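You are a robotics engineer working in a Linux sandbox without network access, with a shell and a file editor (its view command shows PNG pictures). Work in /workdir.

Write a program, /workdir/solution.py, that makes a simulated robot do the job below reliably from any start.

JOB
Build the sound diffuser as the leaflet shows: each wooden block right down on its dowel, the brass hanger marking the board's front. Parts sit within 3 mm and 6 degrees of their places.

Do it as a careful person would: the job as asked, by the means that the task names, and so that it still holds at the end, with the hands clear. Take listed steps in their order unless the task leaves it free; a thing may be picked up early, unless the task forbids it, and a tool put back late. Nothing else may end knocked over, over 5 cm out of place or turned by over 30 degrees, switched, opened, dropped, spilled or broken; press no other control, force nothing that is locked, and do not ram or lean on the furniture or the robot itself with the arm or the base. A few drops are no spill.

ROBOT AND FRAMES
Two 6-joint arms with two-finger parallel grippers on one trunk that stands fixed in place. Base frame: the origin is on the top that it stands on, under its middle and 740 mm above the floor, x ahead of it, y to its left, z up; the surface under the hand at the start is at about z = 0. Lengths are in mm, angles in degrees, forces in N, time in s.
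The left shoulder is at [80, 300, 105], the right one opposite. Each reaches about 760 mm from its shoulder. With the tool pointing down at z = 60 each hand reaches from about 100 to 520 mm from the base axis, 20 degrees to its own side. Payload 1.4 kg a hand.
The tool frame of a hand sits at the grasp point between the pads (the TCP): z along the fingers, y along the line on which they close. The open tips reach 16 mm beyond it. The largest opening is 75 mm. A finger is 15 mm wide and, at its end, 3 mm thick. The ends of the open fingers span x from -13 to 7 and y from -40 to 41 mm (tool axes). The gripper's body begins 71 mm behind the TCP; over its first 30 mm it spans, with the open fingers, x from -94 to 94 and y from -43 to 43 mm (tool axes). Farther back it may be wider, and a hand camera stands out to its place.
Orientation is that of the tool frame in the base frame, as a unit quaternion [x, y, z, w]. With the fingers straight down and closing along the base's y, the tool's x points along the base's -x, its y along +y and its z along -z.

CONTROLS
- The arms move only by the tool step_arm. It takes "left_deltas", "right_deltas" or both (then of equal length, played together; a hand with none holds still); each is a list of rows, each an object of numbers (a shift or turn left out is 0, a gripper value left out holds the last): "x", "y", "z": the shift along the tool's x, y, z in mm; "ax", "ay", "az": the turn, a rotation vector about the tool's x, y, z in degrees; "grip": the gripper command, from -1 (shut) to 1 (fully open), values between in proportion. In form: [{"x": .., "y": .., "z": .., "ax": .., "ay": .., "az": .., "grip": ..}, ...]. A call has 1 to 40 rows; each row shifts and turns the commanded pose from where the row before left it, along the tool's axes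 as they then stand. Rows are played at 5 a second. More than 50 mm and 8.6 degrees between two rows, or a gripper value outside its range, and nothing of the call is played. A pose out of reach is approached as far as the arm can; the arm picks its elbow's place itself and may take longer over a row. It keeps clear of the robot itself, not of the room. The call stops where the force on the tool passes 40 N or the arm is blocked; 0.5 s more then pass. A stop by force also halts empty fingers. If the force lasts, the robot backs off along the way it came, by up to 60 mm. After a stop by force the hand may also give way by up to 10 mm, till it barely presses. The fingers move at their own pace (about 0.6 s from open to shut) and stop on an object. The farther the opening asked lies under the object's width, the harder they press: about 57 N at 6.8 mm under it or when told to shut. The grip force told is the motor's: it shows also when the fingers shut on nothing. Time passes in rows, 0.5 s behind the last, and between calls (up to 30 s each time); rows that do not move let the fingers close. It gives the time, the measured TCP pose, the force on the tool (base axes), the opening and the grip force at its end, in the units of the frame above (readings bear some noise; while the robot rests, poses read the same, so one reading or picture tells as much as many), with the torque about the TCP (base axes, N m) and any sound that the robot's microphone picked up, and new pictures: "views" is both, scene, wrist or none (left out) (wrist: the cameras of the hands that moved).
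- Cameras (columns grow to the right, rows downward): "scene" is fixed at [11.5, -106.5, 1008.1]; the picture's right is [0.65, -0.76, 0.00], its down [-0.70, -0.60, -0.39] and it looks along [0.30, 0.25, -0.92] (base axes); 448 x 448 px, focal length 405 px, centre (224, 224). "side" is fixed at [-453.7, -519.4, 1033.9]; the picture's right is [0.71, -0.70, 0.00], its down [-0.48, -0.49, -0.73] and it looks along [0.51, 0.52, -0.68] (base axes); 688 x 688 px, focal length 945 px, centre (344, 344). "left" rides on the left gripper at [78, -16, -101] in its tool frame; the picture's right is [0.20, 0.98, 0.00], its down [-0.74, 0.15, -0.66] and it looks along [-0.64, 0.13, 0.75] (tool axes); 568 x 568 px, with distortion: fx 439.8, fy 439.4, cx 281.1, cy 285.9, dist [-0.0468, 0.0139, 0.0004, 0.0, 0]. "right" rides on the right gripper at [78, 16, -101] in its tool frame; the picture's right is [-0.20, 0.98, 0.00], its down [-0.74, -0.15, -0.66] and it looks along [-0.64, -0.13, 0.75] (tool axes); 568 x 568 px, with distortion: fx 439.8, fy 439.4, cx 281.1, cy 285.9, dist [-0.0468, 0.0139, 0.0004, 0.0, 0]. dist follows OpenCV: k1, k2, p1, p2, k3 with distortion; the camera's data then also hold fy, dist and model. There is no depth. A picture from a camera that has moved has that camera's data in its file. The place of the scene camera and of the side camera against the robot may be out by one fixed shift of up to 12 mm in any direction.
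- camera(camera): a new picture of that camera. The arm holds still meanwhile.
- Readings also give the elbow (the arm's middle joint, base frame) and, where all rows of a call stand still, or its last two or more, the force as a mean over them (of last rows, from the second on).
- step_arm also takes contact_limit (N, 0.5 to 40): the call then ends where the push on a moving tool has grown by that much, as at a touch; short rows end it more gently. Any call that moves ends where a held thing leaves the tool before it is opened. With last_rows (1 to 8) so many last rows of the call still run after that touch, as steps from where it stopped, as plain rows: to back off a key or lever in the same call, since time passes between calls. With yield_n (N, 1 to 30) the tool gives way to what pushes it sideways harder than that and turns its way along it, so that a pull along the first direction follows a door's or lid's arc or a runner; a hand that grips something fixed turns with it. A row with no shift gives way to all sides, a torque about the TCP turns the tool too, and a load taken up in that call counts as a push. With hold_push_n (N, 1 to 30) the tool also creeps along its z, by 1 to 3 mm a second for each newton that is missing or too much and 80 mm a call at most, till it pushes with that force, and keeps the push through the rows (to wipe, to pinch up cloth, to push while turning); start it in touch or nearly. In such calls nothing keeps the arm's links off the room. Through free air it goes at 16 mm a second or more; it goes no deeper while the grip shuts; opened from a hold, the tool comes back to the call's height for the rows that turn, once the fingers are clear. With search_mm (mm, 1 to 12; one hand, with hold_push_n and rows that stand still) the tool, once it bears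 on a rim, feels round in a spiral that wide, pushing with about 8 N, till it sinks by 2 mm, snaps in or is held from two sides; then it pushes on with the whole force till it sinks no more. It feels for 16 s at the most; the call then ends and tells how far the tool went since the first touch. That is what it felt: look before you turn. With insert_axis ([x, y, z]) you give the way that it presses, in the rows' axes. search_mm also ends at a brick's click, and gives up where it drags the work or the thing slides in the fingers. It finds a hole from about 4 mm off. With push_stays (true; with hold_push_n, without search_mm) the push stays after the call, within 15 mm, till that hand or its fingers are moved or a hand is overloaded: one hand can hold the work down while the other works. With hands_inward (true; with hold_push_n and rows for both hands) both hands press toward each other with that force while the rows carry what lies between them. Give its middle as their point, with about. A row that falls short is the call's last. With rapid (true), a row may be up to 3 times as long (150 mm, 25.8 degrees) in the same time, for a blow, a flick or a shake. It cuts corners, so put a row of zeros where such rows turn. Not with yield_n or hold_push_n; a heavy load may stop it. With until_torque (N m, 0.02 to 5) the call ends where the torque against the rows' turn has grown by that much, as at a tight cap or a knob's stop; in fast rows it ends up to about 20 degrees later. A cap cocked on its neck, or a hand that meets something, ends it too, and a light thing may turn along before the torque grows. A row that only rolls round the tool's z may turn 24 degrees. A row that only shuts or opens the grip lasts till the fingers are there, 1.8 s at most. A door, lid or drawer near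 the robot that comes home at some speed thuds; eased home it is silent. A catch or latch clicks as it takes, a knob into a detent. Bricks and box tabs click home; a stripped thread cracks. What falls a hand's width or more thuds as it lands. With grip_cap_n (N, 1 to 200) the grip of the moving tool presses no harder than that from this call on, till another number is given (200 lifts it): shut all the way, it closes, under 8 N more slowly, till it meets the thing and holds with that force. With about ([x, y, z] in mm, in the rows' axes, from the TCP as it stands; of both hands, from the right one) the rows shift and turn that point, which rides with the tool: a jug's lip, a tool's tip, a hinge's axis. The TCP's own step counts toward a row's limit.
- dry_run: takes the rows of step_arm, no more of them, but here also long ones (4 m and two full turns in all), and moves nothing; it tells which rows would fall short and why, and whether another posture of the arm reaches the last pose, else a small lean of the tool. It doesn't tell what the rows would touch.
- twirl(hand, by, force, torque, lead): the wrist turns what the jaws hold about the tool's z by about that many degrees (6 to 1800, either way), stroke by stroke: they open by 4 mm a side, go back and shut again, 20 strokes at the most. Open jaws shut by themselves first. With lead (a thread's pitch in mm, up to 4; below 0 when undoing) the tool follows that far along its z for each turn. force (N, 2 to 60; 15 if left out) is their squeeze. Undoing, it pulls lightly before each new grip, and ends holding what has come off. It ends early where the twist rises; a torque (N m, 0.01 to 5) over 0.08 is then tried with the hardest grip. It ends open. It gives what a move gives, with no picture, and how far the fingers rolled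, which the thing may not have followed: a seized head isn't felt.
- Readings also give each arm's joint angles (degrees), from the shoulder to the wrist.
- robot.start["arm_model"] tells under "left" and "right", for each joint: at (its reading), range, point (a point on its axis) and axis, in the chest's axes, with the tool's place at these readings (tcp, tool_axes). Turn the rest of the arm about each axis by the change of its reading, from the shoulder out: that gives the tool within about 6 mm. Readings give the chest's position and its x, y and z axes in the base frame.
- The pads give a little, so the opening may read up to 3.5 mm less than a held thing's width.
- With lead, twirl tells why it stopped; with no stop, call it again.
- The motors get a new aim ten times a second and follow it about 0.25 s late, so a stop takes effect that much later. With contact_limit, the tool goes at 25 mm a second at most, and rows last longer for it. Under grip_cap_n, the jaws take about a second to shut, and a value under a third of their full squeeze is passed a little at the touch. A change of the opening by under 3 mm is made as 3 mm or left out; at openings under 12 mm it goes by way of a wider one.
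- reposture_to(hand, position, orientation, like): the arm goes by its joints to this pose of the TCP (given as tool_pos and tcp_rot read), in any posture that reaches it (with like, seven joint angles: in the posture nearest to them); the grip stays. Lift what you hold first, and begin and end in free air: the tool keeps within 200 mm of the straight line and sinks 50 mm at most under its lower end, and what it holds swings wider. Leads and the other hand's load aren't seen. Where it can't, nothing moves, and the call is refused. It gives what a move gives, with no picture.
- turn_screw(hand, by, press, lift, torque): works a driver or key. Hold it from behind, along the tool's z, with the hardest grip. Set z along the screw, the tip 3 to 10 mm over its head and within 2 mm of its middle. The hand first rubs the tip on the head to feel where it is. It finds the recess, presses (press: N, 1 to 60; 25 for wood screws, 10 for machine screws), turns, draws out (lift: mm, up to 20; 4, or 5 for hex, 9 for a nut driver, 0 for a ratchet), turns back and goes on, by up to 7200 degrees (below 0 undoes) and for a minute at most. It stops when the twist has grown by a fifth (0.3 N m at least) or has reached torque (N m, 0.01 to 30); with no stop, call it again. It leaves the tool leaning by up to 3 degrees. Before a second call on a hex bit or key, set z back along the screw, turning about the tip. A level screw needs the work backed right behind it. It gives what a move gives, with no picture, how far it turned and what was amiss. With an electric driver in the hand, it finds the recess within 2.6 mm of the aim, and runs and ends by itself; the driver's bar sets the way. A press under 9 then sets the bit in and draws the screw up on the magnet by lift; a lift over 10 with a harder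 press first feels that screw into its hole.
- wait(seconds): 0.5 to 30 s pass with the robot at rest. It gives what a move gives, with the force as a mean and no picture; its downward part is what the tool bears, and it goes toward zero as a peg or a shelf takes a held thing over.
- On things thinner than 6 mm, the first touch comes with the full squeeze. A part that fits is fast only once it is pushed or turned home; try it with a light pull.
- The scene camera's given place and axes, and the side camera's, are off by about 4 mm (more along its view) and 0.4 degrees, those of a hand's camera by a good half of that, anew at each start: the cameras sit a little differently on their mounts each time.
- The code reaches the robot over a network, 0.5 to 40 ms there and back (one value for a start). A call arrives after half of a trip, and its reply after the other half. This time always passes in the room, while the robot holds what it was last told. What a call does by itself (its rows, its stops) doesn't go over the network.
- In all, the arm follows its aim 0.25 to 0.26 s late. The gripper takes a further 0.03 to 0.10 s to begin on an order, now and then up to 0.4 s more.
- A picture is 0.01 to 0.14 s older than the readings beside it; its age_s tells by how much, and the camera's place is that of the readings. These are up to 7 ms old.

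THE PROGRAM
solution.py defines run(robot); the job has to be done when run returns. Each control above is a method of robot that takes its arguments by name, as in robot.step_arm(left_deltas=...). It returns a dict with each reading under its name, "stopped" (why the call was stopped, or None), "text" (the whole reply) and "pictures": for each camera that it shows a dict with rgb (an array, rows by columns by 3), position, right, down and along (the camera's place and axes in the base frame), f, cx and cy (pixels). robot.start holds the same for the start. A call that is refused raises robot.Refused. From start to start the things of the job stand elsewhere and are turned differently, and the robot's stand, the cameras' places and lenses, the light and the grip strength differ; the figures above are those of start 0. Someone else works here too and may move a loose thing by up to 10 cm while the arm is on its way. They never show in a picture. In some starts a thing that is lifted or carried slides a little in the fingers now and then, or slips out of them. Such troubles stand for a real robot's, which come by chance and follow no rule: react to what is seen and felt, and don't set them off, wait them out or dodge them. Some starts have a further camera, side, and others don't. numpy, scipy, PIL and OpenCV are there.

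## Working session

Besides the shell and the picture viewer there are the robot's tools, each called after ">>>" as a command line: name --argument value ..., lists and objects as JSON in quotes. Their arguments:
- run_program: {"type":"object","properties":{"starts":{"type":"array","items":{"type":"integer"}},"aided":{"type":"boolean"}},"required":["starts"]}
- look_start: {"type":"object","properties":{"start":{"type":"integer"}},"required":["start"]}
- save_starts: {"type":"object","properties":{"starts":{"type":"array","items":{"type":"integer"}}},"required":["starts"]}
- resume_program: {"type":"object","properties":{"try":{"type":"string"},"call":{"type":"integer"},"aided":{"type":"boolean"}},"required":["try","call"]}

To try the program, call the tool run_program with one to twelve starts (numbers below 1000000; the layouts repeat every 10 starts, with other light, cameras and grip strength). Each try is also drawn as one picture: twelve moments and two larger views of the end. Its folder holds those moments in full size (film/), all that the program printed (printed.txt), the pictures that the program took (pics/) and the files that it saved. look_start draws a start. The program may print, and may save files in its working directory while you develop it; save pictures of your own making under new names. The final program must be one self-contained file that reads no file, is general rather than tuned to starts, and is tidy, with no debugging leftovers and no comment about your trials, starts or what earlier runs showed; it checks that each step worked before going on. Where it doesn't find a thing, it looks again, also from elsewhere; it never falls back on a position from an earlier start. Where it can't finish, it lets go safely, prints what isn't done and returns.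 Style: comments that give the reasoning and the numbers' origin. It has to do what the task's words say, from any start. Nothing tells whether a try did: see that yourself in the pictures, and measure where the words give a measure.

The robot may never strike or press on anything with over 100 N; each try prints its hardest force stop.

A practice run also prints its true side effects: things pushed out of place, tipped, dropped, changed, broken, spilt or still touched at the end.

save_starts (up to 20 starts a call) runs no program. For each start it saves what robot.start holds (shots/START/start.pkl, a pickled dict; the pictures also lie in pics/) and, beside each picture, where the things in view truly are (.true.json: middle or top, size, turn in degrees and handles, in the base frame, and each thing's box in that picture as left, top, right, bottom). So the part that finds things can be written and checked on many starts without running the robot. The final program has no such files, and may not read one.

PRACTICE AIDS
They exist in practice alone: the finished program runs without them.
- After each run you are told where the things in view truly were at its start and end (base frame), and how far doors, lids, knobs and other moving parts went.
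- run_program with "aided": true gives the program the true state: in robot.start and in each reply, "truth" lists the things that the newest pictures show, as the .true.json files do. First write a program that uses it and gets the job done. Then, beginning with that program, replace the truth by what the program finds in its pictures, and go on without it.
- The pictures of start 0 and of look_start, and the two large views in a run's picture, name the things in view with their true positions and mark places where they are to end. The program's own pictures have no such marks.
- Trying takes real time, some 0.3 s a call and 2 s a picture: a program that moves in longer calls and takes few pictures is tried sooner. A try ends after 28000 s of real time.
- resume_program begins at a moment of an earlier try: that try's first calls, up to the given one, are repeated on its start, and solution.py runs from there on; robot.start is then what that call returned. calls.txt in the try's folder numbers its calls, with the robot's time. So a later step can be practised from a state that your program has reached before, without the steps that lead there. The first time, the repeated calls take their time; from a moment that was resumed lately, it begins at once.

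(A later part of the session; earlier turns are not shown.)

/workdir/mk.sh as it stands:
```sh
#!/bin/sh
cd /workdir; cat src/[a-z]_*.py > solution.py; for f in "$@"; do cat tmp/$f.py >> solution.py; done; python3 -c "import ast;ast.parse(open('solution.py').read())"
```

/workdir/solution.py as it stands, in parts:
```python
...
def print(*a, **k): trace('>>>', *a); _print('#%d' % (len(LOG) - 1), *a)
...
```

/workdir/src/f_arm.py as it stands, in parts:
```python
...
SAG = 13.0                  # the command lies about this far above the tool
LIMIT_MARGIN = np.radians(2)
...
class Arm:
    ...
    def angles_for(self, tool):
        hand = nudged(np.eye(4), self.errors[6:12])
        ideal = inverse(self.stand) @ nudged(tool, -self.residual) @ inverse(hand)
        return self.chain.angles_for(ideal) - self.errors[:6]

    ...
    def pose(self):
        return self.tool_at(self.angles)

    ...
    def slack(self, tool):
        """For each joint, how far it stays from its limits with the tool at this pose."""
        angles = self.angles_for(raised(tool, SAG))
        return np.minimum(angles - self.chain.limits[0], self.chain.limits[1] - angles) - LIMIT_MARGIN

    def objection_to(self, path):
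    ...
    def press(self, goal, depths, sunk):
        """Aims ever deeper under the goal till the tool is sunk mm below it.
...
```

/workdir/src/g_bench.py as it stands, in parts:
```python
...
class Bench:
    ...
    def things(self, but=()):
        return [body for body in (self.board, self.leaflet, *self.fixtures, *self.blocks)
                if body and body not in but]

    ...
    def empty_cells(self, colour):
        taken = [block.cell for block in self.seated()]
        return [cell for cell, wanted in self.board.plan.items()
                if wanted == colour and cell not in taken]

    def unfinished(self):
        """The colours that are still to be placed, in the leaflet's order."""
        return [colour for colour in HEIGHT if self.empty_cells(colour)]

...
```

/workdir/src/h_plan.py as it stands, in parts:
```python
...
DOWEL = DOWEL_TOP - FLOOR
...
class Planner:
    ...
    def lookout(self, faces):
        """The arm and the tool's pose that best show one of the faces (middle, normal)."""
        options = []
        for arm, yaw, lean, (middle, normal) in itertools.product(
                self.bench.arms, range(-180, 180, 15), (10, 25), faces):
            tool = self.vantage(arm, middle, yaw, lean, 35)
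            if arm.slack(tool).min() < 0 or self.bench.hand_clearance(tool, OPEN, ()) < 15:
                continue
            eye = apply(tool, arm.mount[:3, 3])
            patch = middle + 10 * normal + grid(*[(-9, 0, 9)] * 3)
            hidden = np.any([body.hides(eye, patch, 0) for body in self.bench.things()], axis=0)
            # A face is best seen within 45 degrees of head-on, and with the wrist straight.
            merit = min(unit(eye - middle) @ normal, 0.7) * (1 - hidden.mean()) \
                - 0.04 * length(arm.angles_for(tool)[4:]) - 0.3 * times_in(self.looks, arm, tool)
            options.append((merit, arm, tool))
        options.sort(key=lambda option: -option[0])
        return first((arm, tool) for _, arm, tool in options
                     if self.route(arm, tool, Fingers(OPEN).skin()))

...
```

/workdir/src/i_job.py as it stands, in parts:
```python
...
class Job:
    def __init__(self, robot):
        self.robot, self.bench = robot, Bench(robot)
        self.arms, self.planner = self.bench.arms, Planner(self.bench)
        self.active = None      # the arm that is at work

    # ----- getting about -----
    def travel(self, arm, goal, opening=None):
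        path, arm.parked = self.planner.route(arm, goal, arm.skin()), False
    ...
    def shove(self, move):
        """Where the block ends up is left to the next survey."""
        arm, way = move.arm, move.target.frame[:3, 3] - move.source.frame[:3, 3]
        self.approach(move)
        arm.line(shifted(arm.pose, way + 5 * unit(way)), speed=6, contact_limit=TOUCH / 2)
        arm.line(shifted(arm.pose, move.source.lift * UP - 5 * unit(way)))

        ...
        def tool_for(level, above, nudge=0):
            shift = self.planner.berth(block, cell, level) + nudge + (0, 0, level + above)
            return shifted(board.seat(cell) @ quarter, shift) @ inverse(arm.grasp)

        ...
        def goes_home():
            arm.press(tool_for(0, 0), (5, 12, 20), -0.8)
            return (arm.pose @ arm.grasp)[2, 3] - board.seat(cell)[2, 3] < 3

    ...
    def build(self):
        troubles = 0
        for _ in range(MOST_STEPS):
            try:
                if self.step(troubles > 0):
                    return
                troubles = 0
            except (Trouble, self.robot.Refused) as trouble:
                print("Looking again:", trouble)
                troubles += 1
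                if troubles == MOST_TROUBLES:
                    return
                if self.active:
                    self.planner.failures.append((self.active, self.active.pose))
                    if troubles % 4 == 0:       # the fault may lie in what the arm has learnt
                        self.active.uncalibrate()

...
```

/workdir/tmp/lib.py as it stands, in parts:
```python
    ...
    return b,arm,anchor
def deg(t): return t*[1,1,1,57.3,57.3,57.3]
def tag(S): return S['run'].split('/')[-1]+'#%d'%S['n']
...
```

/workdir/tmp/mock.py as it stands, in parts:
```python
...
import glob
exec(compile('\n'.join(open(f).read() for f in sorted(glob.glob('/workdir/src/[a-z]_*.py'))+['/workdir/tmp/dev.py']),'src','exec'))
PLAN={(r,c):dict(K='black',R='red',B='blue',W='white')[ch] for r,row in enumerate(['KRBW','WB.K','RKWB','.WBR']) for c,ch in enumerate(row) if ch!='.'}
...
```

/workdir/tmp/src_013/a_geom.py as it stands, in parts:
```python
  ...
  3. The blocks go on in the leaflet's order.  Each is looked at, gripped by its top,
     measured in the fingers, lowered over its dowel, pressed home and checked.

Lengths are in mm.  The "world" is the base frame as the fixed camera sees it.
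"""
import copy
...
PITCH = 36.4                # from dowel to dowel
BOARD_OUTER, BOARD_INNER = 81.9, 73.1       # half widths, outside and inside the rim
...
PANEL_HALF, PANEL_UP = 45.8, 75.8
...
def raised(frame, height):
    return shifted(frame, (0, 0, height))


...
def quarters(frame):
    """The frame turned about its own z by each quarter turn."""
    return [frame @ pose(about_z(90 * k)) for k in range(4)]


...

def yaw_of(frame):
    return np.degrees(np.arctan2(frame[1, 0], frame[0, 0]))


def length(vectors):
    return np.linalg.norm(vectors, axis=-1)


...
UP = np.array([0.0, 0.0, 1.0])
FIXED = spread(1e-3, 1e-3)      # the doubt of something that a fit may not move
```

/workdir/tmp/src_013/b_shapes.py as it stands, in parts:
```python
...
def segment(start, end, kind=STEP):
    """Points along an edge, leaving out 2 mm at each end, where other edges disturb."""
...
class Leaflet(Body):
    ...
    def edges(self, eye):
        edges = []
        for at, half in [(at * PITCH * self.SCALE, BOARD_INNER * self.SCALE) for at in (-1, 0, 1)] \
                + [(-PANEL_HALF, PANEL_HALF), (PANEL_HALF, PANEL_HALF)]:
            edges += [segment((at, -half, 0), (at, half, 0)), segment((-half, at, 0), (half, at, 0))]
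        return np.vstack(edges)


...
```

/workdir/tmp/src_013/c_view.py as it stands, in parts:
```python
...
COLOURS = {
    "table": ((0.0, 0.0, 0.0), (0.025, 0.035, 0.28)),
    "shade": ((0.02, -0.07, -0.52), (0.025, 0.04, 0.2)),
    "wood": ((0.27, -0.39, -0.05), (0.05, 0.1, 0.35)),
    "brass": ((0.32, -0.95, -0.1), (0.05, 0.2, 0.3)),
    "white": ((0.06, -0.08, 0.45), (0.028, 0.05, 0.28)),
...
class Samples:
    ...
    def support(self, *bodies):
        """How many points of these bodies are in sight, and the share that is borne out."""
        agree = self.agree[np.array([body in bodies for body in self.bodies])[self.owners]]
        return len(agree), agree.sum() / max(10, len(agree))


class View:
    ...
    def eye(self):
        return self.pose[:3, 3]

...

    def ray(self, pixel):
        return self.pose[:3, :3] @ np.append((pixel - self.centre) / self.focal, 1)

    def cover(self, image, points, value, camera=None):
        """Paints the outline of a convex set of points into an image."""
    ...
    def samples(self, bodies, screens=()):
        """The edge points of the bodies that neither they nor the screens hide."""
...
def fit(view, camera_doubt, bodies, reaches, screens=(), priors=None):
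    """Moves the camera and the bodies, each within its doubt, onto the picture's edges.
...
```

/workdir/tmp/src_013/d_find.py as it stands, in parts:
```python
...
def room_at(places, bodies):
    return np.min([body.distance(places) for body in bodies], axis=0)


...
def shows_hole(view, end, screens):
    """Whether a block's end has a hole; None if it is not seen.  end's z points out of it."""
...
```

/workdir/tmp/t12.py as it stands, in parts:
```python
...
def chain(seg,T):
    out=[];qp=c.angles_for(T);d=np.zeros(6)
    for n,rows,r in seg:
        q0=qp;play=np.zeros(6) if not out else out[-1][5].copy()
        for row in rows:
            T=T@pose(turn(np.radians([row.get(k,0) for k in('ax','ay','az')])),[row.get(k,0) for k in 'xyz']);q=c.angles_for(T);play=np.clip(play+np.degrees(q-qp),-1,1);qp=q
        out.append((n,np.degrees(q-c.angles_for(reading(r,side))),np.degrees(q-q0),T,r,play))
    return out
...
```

>>> resume_program --try "013_start14" --call 450 --aided true

```text
start 14: the program ran to its end; ended at 993 s after 173 calls; force stops 0; side effects: none; picture: runs/014_start14/film.png
truly, at the start (base frame, mm): diffuser board middle [349.0, 94.0, 16.0], turned -89.0 degrees; white diffuser block middle [227.0, 212.0, 13.0], turned -83.0 degrees; white diffuser block middle [215.0, -39.0, 13.0], turned -90.0 degrees; white diffuser block middle [237.0, 306.0, 13.0], turned -77.0 degrees; red diffuser block middle [150.0, -73.0, 24.0], turned -95.0 degrees; white diffuser block middle [283.0, 222.0, 13.0], turned -81.0 degrees; red diffuser block middle [311.0, -51.0, 24.0], turned -85.0 degrees; blue diffuser block middle [314.0, 297.0, 34.0], turned -86.0 degrees; red diffuser block middle [272.0, -125.0, 24.0],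 turned -99.0 degrees; blue diffuser block middle [404.0, 227.0, 34.0], turned -90.0 degrees; black diffuser block middle [383.0, -54.0, 45.0], turned -70.0 degrees; blue diffuser block middle [418.0, 289.0, 34.0], turned -69.0 degrees; black diffuser block middle [395.0, -138.0, 45.0], turned -64.0 degrees; blue diffuser block middle [459.0, 231.0, 34.0], turned -89.0 degrees; black diffuser block middle [453.0, -31.0, 45.0], turned -125.0 degrees; orange knob middle [415.0, 410.0, 9.0], turned -180.0 degrees
truly, at the end (base frame, mm): diffuser board middle [349.0, 94.0, 16.0], turned -89.0 degrees; white diffuser block middle [342.0, 76.0, 31.0], turned -89.0 degrees; white diffuser block middle [415.0, 40.0, 31.0], turned -179.0 degrees; white diffuser block middle [305.0, 111.0, 31.0], turned -89.0 degrees; red diffuser block middle [306.0, 39.0, 42.0], turned 91.0 degrees; white diffuser block middle [377.0, 149.0, 31.0], turned -89.0 degrees; red diffuser block middle [414.0, 113.0, 42.0], turned -89.0 degrees; blue diffuser block middle [305.0, 75.0, 52.0], turned -179.0 degrees; red diffuser block middle [341.0, 149.0, 42.0], turned 1.0 degrees; blue diffuser block middle [378.0, 113.0, 52.0], turned -89.0 degrees; black diffuser block middle [379.0, 40.0, 63.0], turned 0.0 degrees; blue diffuser block middle [414.0, 77.0, 52.0], turned -89.0 degrees; black diffuser block middle [413.0, 149.0, 63.0], turned 1.0 degrees; blue diffuser block middle [342.0, 40.0, 52.0], turned -90.0 degrees; black diffuser block middle [341.0, 112.0, 63.0], turned -89.0 degrees; white piano key middle [304.0, 422.0, 8.0], turned -89.0 degrees
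#173 Done: every block is on its dowel.
```

```bash
cd /workdir && cut -c1-170 runs/014_start14/trace.txt | head -90; cd tmp && OMP_NUM_THREADS=1 python3 mkresume.py 013_start0 126; cd ..; ./mk.sh dev resume
```

```text
  #1 check _1028/0.78 [-0.1 -0.8  0. ]
LOOKOUT [475.  -77.4  17.5] 1 ('right', array([ 392.7, -124.9,  173.8]), 30)
  #4 t640.0 r n13 [ 383.1 -119.   173.6] F [-2.6 -1.5 -2.3] w 75.0   
  #5 look 154 0.85 fits 1 jump [-0.  -0.2 -0.1 -0.   0.  -0. ]
  #5 search 1.8s ['black[476. -76.  18.] ax[-3.9  9.2 -0. ]'] all
LOOKOUT [459.  -35.4  17.5] 2 ('left', array([459. ,  59.6, 142.4]), -90)
  #8 t646.5 r n12 [ 287.2 -389.4  152.2] F [-2.6  0.2 -3.7] w 75.0   
  #10 t652.0 l n24 [453.5  63.1 149.2] F [-8.1  3.9 -3.8] w 75.0   
  #11 look 284 0.81 fits 1 jump [-0.2  0.3 -0.4  0.1  0.  -0. ]
     hole True [458.  -36.   17.6] [-3.8  9.3 -0. ]
     anchor black[475. -77.  18.] ax[ 3.8 -9.3  0. ] hk 111 0.80 [ -1.5  -0.8   0.  166.2  69.1  -0. ]
MOVE black[475. -77.  18.] ax[ 3.8 -9.3  0. ] hk right lean -90 lift 55 ease 0 0 (array([419.3, -99.9,  17.6]), np.float64(0.0)) w0 cpu 3.9 dry 0/2
  #15 t661.8 l n24 [279.9 406.  152.3] F [ 2.  -0.1  0.6] w 75.0   
  #17 t665.8 r n16 [502.2 -57.8  92.6] F [8.7 4.2 2.5] w 17.4   
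  #18 look 37 0.85 fits 1 jump [-0.2 -0.  -1.4 -0.   0.1 -0. ]
     anchor black[476. -77.  18.] ax[ 3.8 -9.2  0. ] hk 37 0.85 [ 1.5  0.   0.1 -0.  -0.   0.4]
  #19 check _1030/0.78 a34/0.74 [-0.1 -0.7 -0.2]
  #20 t667.2 r n1 [500.6 -54.6  77.8] F [-2.4 -1.6 -1.1] w 17.4   
  #21 t669.4 r n3 [502.5 -53.3  40.8] F [ 0.4 -0.7  0.9] w 17.4 {'contact_limit': 18.0}  
  #22 t670.1 r n1 [501.8 -55.2  36.3] F [-6.4 -3.2 -0.1] w 17.4   
  #23 t671.2 r n15 [498.8 -55.5  32.7] F [-5.3 -4.7 -1.8] w 17.4 {'contact_limit': 9.0} stopped in row 3 (right hand): the force on the tool changed by as muc 
  #24 t672.6 r n4 [504.8 -54.1  86.6] F [-2.7 -1.2 -2.1] w 17.4   
  #26 t677.0 r n19 [ 279.7 -388.9  157. ] F [ 1.9 -1.2  2.7] w 17.4   
  #27 check _1030/0.78 [-0.1 -0.7 -0.2]
LOOKOUT [475.3 -77.7  17.5] 1 ('right', array([ 421.6, -108.7,  173.7]), 30)
  #30 t704.0 r n13 [ 416.4 -103.6  178.4] F [-3.1 -2.7 -3.2] w 74.6   
  #31 look 110 0.82 fits 1 jump [ 0.2  0.7  1.2  0.1 -0.1 -0. ]
  #31 search 2.0s ['black[476. -77.  18.] ax[-3.9  9.2  0. ]'] all
LOOKOUT [458.6 -35.6  17.5] 2 ('left', array([442.5,  24.2, 142.3]), -76)
  #34 t710.6 r n12 [ 285.  -389.2  153.2] F [-1.2  2.7 -2.1] w 74.6   
  #36 t715.3 l n20 [437.8  29.  147.6] F [-4.6  3.2 -1.8] w 75.0   
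  #37 look 149 0.87 fits 1 jump [ 0.3  0.3  0.6 -0.1 -0.   0. ]
     hole True [458.2 -36.7  17.5] [-3.9  9.2 -0. ]
     anchor black[475. -78.  18.] ax[ 3.9 -9.2  0. ] hk 82 0.87 [ -0.6  -1.1  -0.  165.9  69.9  -0. ]
MOVE black[475. -78.  18.] ax[ 3.9 -9.2  0. ] hk right lean -90 lift 55 ease 0 0 (array([ 420. , -100.9,   17.5]), np.float64(0.0)) w0 cpu 3.6 dry 2/2
  #41 t723.9 l n20 [284.4 405.1 153.2] F [ 1.7  0.3 -0.4] w 75.0   
  #43 t727.8 r n16 [502.6 -57.3  95.3] F [2.9 1.4 3. ] w 17.8   
  #44 look 31 0.96 fits 1 jump [-0.1 -0.4 -0.4 -0.1  0.   0. ]
     anchor black[476. -77.  18.] ax[ 3.9 -9.2  0. ] hk 31 0.96 [ 0.9  0.5  0.  -0.  -0.   0.1]
  #45 check _1030/0.78 a36/0.74 [-0.  -0.5 -0.1]
  #46 t729.4 r n2 [502.1 -56.   77.3] F [1.6 0.8 1.4] w 17.8   
  #47 t731.6 r n3 [503.5 -54.5  38.6] F [0.5 0.2 0.9] w 17.8 {'contact_limit': 18.0}  
  #48 t732.9 r n15 [498.8 -57.2  33.6] F [-1.1 -1.1 -1.8] w 17.8 {'contact_limit': 9.0} stopped in row 4 (right hand): the force on the tool changed by as muc 
  #49 t734.2 r n4 [504.4 -54.9  87.1] F [-2.6 -0.3 -1. ] w 17.8   
  #51 t738.6 r n19 [ 277.5 -390.4  154.9] F [ 2.5 -0.4  4.1] w 17.8   
  #52 check _1030/0.78 [-0.1 -0.4 -0.2]
LOOKOUT [473.9 -78.6  17.5] 1 ('left', array([406.7, -11.5, 173.6]), -45)
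  #55 t765.0 l n17 [402.8  -6.3 177.9] F [-4.2  4.1 -2.7] w 75.0   
  #56 look 21 0.94 fits 1 jump [-0.2 -0.3 -0.3  0.  -0.   0. ]
     hole True [456.6 -37.2  17.5] [-3.9  9.2 -0. ]
  #56 search 2.0s ['black[474. -78.  18.] ax[ 3.9 -9.2  0. ] hk'] all
MOVE black[474. -78.  18.] ax[ 3.9 -9.2  0. ] hk right lean -90 lift 55 ease 0 0 (array([432.3, -95.6,  17.5]), np.float64(0.0)) w0 cpu 3.7 dry 2/2
  #60 t775.1 l n17 [282.6 408.  154.1] F [ 3.  -0.3  0.5] w 75.0   
  #62 t779.1 r n17 [499.6 -55.   99.1] F [4.2 1.6 2.2] w 17.8   
  #63 look 31 0.93 fits 1 jump [-0.1 -0.  -0.5  0.   0.  -0. ]
     anchor black[475. -78.  18.] ax[ 3.9 -9.2  0. ] hk 31 0.93 [ 1.1  0.5  0.1 -0.  -0.   0.1]
  #64 check _1030/0.77 a31/0.76 [ 0.  -0.3 -0.1]
  #65 t780.7 r n2 [501.3 -55.5  82.3] F [2.5 0.6 2.4] w 17.8   
  #66 t783.1 r n4 [500.7 -55.   36.3] F [0.1 0.1 0.3] w 17.8 {'contact_limit': 18.0}  
  #67 t784.3 r n12 [498.9 -56.8  32. ] F [-2.  -0.7 -0.4] w 17.8 {'contact_limit': 9.0} stopped in row 4 (right hand): the force on the tool changed by as muc 
  #68 t785.7 r n4 [501.4 -55.1  82. ] F [-3.5 -1.8 -1.7] w 17.8   
  #70 t790.1 r n19 [ 280.9 -389.3  158.1] F [ 2.9 -0.6  2.5] w 17.8   
  #71 check _1030/0.78 [ 0.  -0.4 -0.1]
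LOOKOUT [471.3 -79.4  17.5] 1 ('left', array([389. , -31.9, 173.6]), -30)
  #74 t817.4 l n18 [387.  -27.9 177.3] F [ 4.2 -4.3  2.8] w 75.0   
  #75 look 52 0.84 fits 1 jump [-0.2 -0.1 -0.4  0.   0.  -0. ]
     hole True [455.4 -37.7  17.5] [-3.9  9.2 -0. ]
  #75 search 1.9s ['black[473. -79.  18.] ax[ 3.9 -9.2  0. ] hk'] all
MOVE black[473. -79.  18.] ax[ 3.9 -9.2  0. ] hk right lean -90 lift 55 ease 0 0 (array([431.3, -96.2,  17.5]), np.float64(0.0)) w0 cpu 3.7 dry 2/2
  #79 t827.6 l n17 [278.3 407.6 156.8] F [4.8 1.2 3.6] w 75.0   
  #81 t831.6 r n17 [500.5 -58.4  97.6] F [0.6 2.  4.1] w 17.8   
  #82 look 30 0.93 fits 1 jump [ 0.1  0.   0.4  0.  -0.   0. ]
     anchor black[473. -79.  18.] ax[ 3.9 -9.2  0. ] hk 30 0.93 [ 0.1 -0.  -0.  -0.  -0.  -0.2]
  #83 check _1030/0.78 a36/0.75 [ 0.  -0.4 -0.1]
  #84 t833.3 r n2 [500.3 -56.3  80.4] F [6.7 3.2 1.2] w 17.8   
  #85 t835.6 r n3 [497.9 -56.6  38. ] F [ 0.5 -0.9 -0.1] w 17.8 {'contact_limit': 18.0}  
  #86 t836.9 r n12 [494.9 -58.1  32.2] F [-1.2 -1.6 -0.9] w 17.8 {'contact_limit': 9.0} stopped in row 4 (right hand): the force on the tool changed by as muc 
  #87 t838.2 r n4 [499.2 -56.5  84.8] F [-5.7 -3.9 -3.2] w 17.8   
  #89 t842.5 r n18 [ 277.3 -390.8  156.2] F [5.  0.  2.9] w 17.8   
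  #90 check _1030/0.77 [ 0.  -0.3 -0.1]
LOOKOUT [470.5 -79.9  17.5] 1 ('right', array([ 439.5, -133.6,  173.6]), 61)
  #93 t871.7 r n18 [ 436.2 -127.7  177. ] F [-3.8 -3.2 -4. ] w 75.0   
  #94 look 173 0.86 fits 1 jump [ 0.2 -0.1  0.4  0.  -0.1 -0.1]
  #94 search 1.9s ['black[471. -79.  18.] ax[-3.9  9.2  0. ]'] all
LOOKOUT [453.6 -38.1  17.5] 2 ('right', array([ 512.7, -211.9,  142.3]), 112)
  #97 t878.0 r n10 [ 507.  -203.7  141.2] F [-5.5  0.3 -1.5] w 75.0   
  #98 look 544 0.80 fits 1 jump [-0.5  1.2 -0.1  0.1  0.1  0.1]
     hole False [ 487.3 -121.2   17.6] [ 3.8 -9.2  0. ]
     anchor black[470. -80.  18.] ax[ 3.8 -9.2  0. ] hk 111 0.71 [ -0.5  -0.9   0.  166.2  69.2  -0.1]
MOVE black[470. -80.  18.] ax[ 3.8 -9.2  0. ] hk right lean -70 lift 40 ease 12 13 (array([200. , -20. ,  17.5]), np.float64(0.0)) w35 cpu 18.7 dry 0/8
state at my call 125 /workdir/runs/013_start0/pics/146_scene.png [(122, 'camera', None), (123, 'dry_run', None), (124, 'step_arm', 275.8), (125, 'camera', None)]
```

```bash
cd /workdir && sed -i 's|speed=6, contact_limit=TOUCH / 2)|speed=6, contact_limit=TOUCH)|' src/i_job.py && ./mk.sh dev resume && echo ok
```

```text
ok
```

>>> resume_program --try "013_start0" --call 125 --aided true

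```text
start 0: the program ran to its end; ended at 850 s after 450 calls; force stops 0; side effects: none; picture: runs/015_start0/film.png
truly, at the start (base frame, mm): diffuser board middle [327.0, 102.0, 16.0], turned -92.0 degrees; white diffuser block middle [221.0, 234.0, 13.0], turned -77.0 degrees; white diffuser block middle [321.0, -105.0, 13.0], turned -80.0 degrees; white diffuser block middle [146.0, 224.0, 13.0], turned -73.0 degrees; red diffuser block middle [159.0, -12.0, 24.0], turned -94.0 degrees; white diffuser block middle [315.0, 224.0, 13.0], turned -93.0 degrees; red diffuser block middle [312.0, -30.0, 24.0], turned -108.0 degrees; blue diffuser block middle [299.0, 285.0, 34.0], turned -76.0 degrees; red diffuser block middle [181.0, -68.0, 24.0], turned -93.0 degrees; blue diffuser block middle [385.0, 221.0, 34.0], turned -90.0 degrees; black diffuser block middle [376.0, -47.0, 45.0], turned -111.0 degrees; blue diffuser block middle [412.0, 322.0, 34.0], turned -63.0 degrees; black diffuser block middle [387.0, -121.0, 45.0], turned -110.0 degrees; blue diffuser block middle [448.0, 246.0, 34.0], turned -81.0 degrees; black diffuser block middle [455.0, -70.0, 45.0], turned -78.0 degrees; orange knob middle [415.0, 410.0, 9.0], turned -180.0 degrees
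truly, at the end (base frame, mm): diffuser board middle [327.0, 102.0, 16.0], turned -92.0 degrees; white diffuser block middle [319.0, 85.0, 31.0], turned 180.0 degrees; white diffuser block middle [358.0, 156.0, 31.0], turned -2.0 degrees; white diffuser block middle [390.0, 46.0, 31.0], turned 88.0 degrees; red diffuser block middle [281.0, 49.0, 42.0], turned -2.0 degrees; white diffuser block middle [284.0, 122.0, 31.0], turned 88.0 degrees; red diffuser block middle [321.0, 157.0, 42.0], turned -92.0 degrees; blue diffuser block middle [317.0, 48.0, 52.0], turned -92.0 degrees; red diffuser block middle [393.0, 118.0, 42.0], turned -92.0 degrees; blue diffuser block middle [391.0, 82.0, 52.0], turned -2.0 degrees; black diffuser block middle [354.0, 47.0, 63.0], turned -92.0 degrees; blue diffuser block middle [357.0, 120.0, 52.0], turned -92.0 degrees; black diffuser block middle [394.0, 154.0, 63.0], turned 178.0 degrees; blue diffuser block middle [282.0, 86.0, 52.0], turned 178.0 degrees; black diffuser block middle [320.0, 121.0, 63.0], turned -3.0 degrees; white piano key middle [304.0, 422.0, 8.0], turned -89.0 degrees
#307 Looking again: the block slipped out of the fingers
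#450 Done: every block is on its dowel.
```

```bash
cd /workdir && ./mk.sh && (python3 -m pyflakes solution.py 2>&1 | head; python3 -m pycodestyle --max-line-length=100 solution.py 2>&1 | head -3); for f in src/*.py; do awk -v f=$f 'length>100{print f":"NR": "$0}' $f; done; python3 - <<'EOF'
import ast,re,collections
src=open('/workdir/solution.py').read();t=ast.parse(src)
names=collections.Counter(re.findall(r'[A-Za-z_]\w*',src))
for n in ast.walk(t):
    if isinstance(n,(ast.FunctionDef,ast.ClassDef)) and names[n.name]<2: print('unused',n.name)
    if isinstance(n,ast.Name) and isinstance(n.ctx,ast.Store) and names[n.id]<2: print('unused',n.id)
    if isinstance(n,ast.Attribute) and isinstance(n.ctx,ast.Store) and names[n.attr]<2: print('unused attr',n.attr)
for f in ast.walk(t):
    if isinstance(f,ast.FunctionDef):
        st={n.id for n in ast.walk(f) if isinstance(n,ast.Name) and isinstance(n.ctx,ast.Store)}|{a.arg for a in f.args.args}
        ld={n.id for n in ast.walk(f) if isinstance(n,ast.Name) and isinstance(n.ctx,ast.Load)}
        if st-ld-{'_','self'}: print(f.name,st-ld-{'_','self'})
EOF
wc -l solution.py
```

```text
python3.13: No module named pyflakes
python3.13: No module named pycodestyle
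src/b_shapes.py:193:             edges += [segment((at, -half, 0), (at, half, 0)), segment((-half, at, 0), (half, at, 0))]
src/c_view.py:129:         odds = {name: (1 + (((tones - mean) / width / blur) ** 2).sum(2) / 6) ** -4.5 / np.prod(width)
src/d_find.py:150:         inner *= (room_at(places, self.known) > 11) & (length(places - view.eye) < view.eye[2] + 200)
src/e_chain.py:25:         self.wrist = self.points[4] + self.axes[4] * (self.axes[4] @ (self.points[5] - self.points[4]))
src/f_arm.py:133:         return np.minimum(angles - self.chain.limits[0], self.chain.limits[1] - angles) - LIMIT_MARGIN
src/g_bench.py:200:             count, share = fit(view, FIXED, copies, (3, 2), self.things(but=bodies)).support(*copies)
src/g_bench.py:233:             holed = shows_hole(view, end @ pose(position=(0, 0, block.height / 2)), self.things([block]))
src/h_plan.py:197:         for stop in [stop._replace(frame=frame) for stop in stops for frame in quarters(stop.frame)]:
src/i_job.py:204:                 if arm.press(tool_for(level, 0, nudge), (8, 14), 3) and (level > DOWEL or goes_home()):
src/i_job.py:279:         missing = [f"{len(self.bench.empty_cells(colour))} {colour}" for colour in self.bench.unfinished()]
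unused yaw_of
unused ray
edges {'eye'}
edges {'eye'}
2151 solution.py
```

```bash
cd /workdir && python3 - <<'EOF'
def sub(f,a,b):
    s=open(f).read();assert s.count(a)==1,(f,a,s.count(a));open(f,'w').write(s.replace(a,b))
Y='''def yaw_of(frame):
    return np.degrees(np.arctan2(frame[1, 0], frame[0, 0]))


'''
sub('src/a_geom.py',Y,'')
open('tmp/lib.py','a').write(Y);sub('tmp/dev.py','def deg(t)',Y+'def deg(t)')
sub('src/a_geom.py','''     measured in the fingers, lowered over its dowel, pressed home and checked.
''','''     measured in the fingers, lowered over its dowel, pressed home and checked.
  4. When a check fails, the hands are freed and the table is surveyed anew.  A block
     that was moved or has fallen is sought, stood up again and then placed.
''')
sub('src/c_view.py','''    def ray(self, pixel):
        return self.pose[:3, :3] @ np.append((pixel - self.centre) / self.focal, 1)

''','')
sub('src/b_shapes.py','''        edges = []
        for at, half in [(at * PITCH * self.SCALE, BOARD_INNER * self.SCALE) for at in (-1, 0, 1)] \\
                + [(-PANEL_HALF, PANEL_HALF), (PANEL_HALF, PANEL_HALF)]:
            edges += [segment((at, -half, 0), (at, half, 0)), segment((-half, at, 0), (half, at, 0))]
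        return np.vstack(edges)
''','''        lines = [(at * PITCH, BOARD_INNER) for at in (-1, 0, 1)] \\
            + [(at * BOARD_OUTER, BOARD_OUTER) for at in (-1, 1)]
        edges = []
        for at, half in self.SCALE * np.array(lines):
            edges += [segment((at, -half, 0), (at, half, 0)),
                      segment((-half, at, 0), (half, at, 0))]
        return np.vstack(edges)
''')
sub('src/c_view.py','''        odds = {name: (1 + (((tones - mean) / width / blur) ** 2).sum(2) / 6) ** -4.5 / np.prod(width)
                for name, (mean, width) in COLOURS.items()}
''','''        odds = {}
        for name, (mean, width) in COLOURS.items():     # Student's t, for its long tails
            misfit = (((tones - mean) / width / blur) ** 2).sum(2)
            odds[name] = (1 + misfit / 6) ** -4.5 / np.prod(width)
''')
sub('src/d_find.py','''        inner *= (room_at(places, self.known) > 11) & (length(places - view.eye) < view.eye[2] + 200)
''','''        inner *= length(places - view.eye) < view.eye[2] + 200
        inner *= room_at(places, self.known) > 11       # no block is thinner than 26 mm
''')
sub('src/e_chain.py','''        self.wrist = self.points[4] + self.axes[4] * (self.axes[4] @ (self.points[5] - self.points[4]))
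''','''        offset = self.axes[4] @ (self.points[5] - self.points[4])
        self.wrist = self.points[4] + offset * self.axes[4]
''')
sub('src/f_arm.py','''        angles = self.angles_for(raised(tool, SAG))
        return np.minimum(angles - self.chain.limits[0], self.chain.limits[1] - angles) - LIMIT_MARGIN
''','''        angles, (low, high) = self.angles_for(raised(tool, SAG)), self.chain.limits
        return np.minimum(angles - low, high - angles) - LIMIT_MARGIN
''')
sub('src/g_bench.py','''            count, share = fit(view, FIXED, copies, (3, 2), self.things(but=bodies)).support(*copies)
''','''            samples = fit(view, FIXED, copies, (3, 2), self.things(but=bodies))
            count, share = samples.support(*copies)
''')
sub('src/g_bench.py','''            holed = shows_hole(view, end @ pose(position=(0, 0, block.height / 2)), self.things([block]))
''','''            face = end @ pose(position=UP * block.height / 2)
            holed = shows_hole(view, face, self.things(but=[block]))
''')
sub('src/h_plan.py','''        options = []
        for stop in [stop._replace(frame=frame) for stop in stops for frame in quarters(stop.frame)]:
''','''        turned = [stop._replace(frame=frame) for stop in stops for frame in quarters(stop.frame)]
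        options = []
        for stop in turned:
''')
sub('src/i_job.py','''                if arm.press(tool_for(level, 0, nudge), (8, 14), 3) and (level > DOWEL or goes_home()):
''','''                passed = arm.press(tool_for(level, 0, nudge), (8, 14), 3)
                if passed and (level > DOWEL or goes_home()):
''')
sub('src/i_job.py','''        missing = [f"{len(self.bench.empty_cells(colour))} {colour}" for colour in self.bench.unfinished()]
''','''        missing = [f"{len(self.bench.empty_cells(colour))} {colour}"
                   for colour in self.bench.unfinished()]
''')
sub('src/i_job.py','''        self.active = None      # the arm that is at work
''','''        self.active = None      # the arm that is at work
        # A fit to a picture that shows next to nothing can fail numerically (ValueError).
        self.setbacks = Trouble, robot.Refused, ValueError
''')
s=open('src/i_job.py').read();assert s.count('except (Trouble, self.robot.Refused) as trouble')==2
open('src/i_job.py','w').write(s.replace('except (Trouble, self.robot.Refused) as trouble','except self.setbacks as trouble'))
EOF
./mk.sh dev && for f in src/*.py; do awk -v f=$f 'length>100{print f":"NR": "$0}' $f; done; rm -rf tmp/src_016; cp -r src tmp/src_016; cd tmp; OMP_NUM_THREADS=1 timeout 550 python3 mock.py 2 move 3
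```

```text
   mock: white stand [130.7 195.6  13. ]
#74 Looking again: the white block is not where it was
   mock: blue stand [371.7 293.2  34. ]
#235 Looking again: the blue block is not where it was
#368 Done: every block is on its dowel.
mock end 2 move 3 seated 14 calls 369 91s
```

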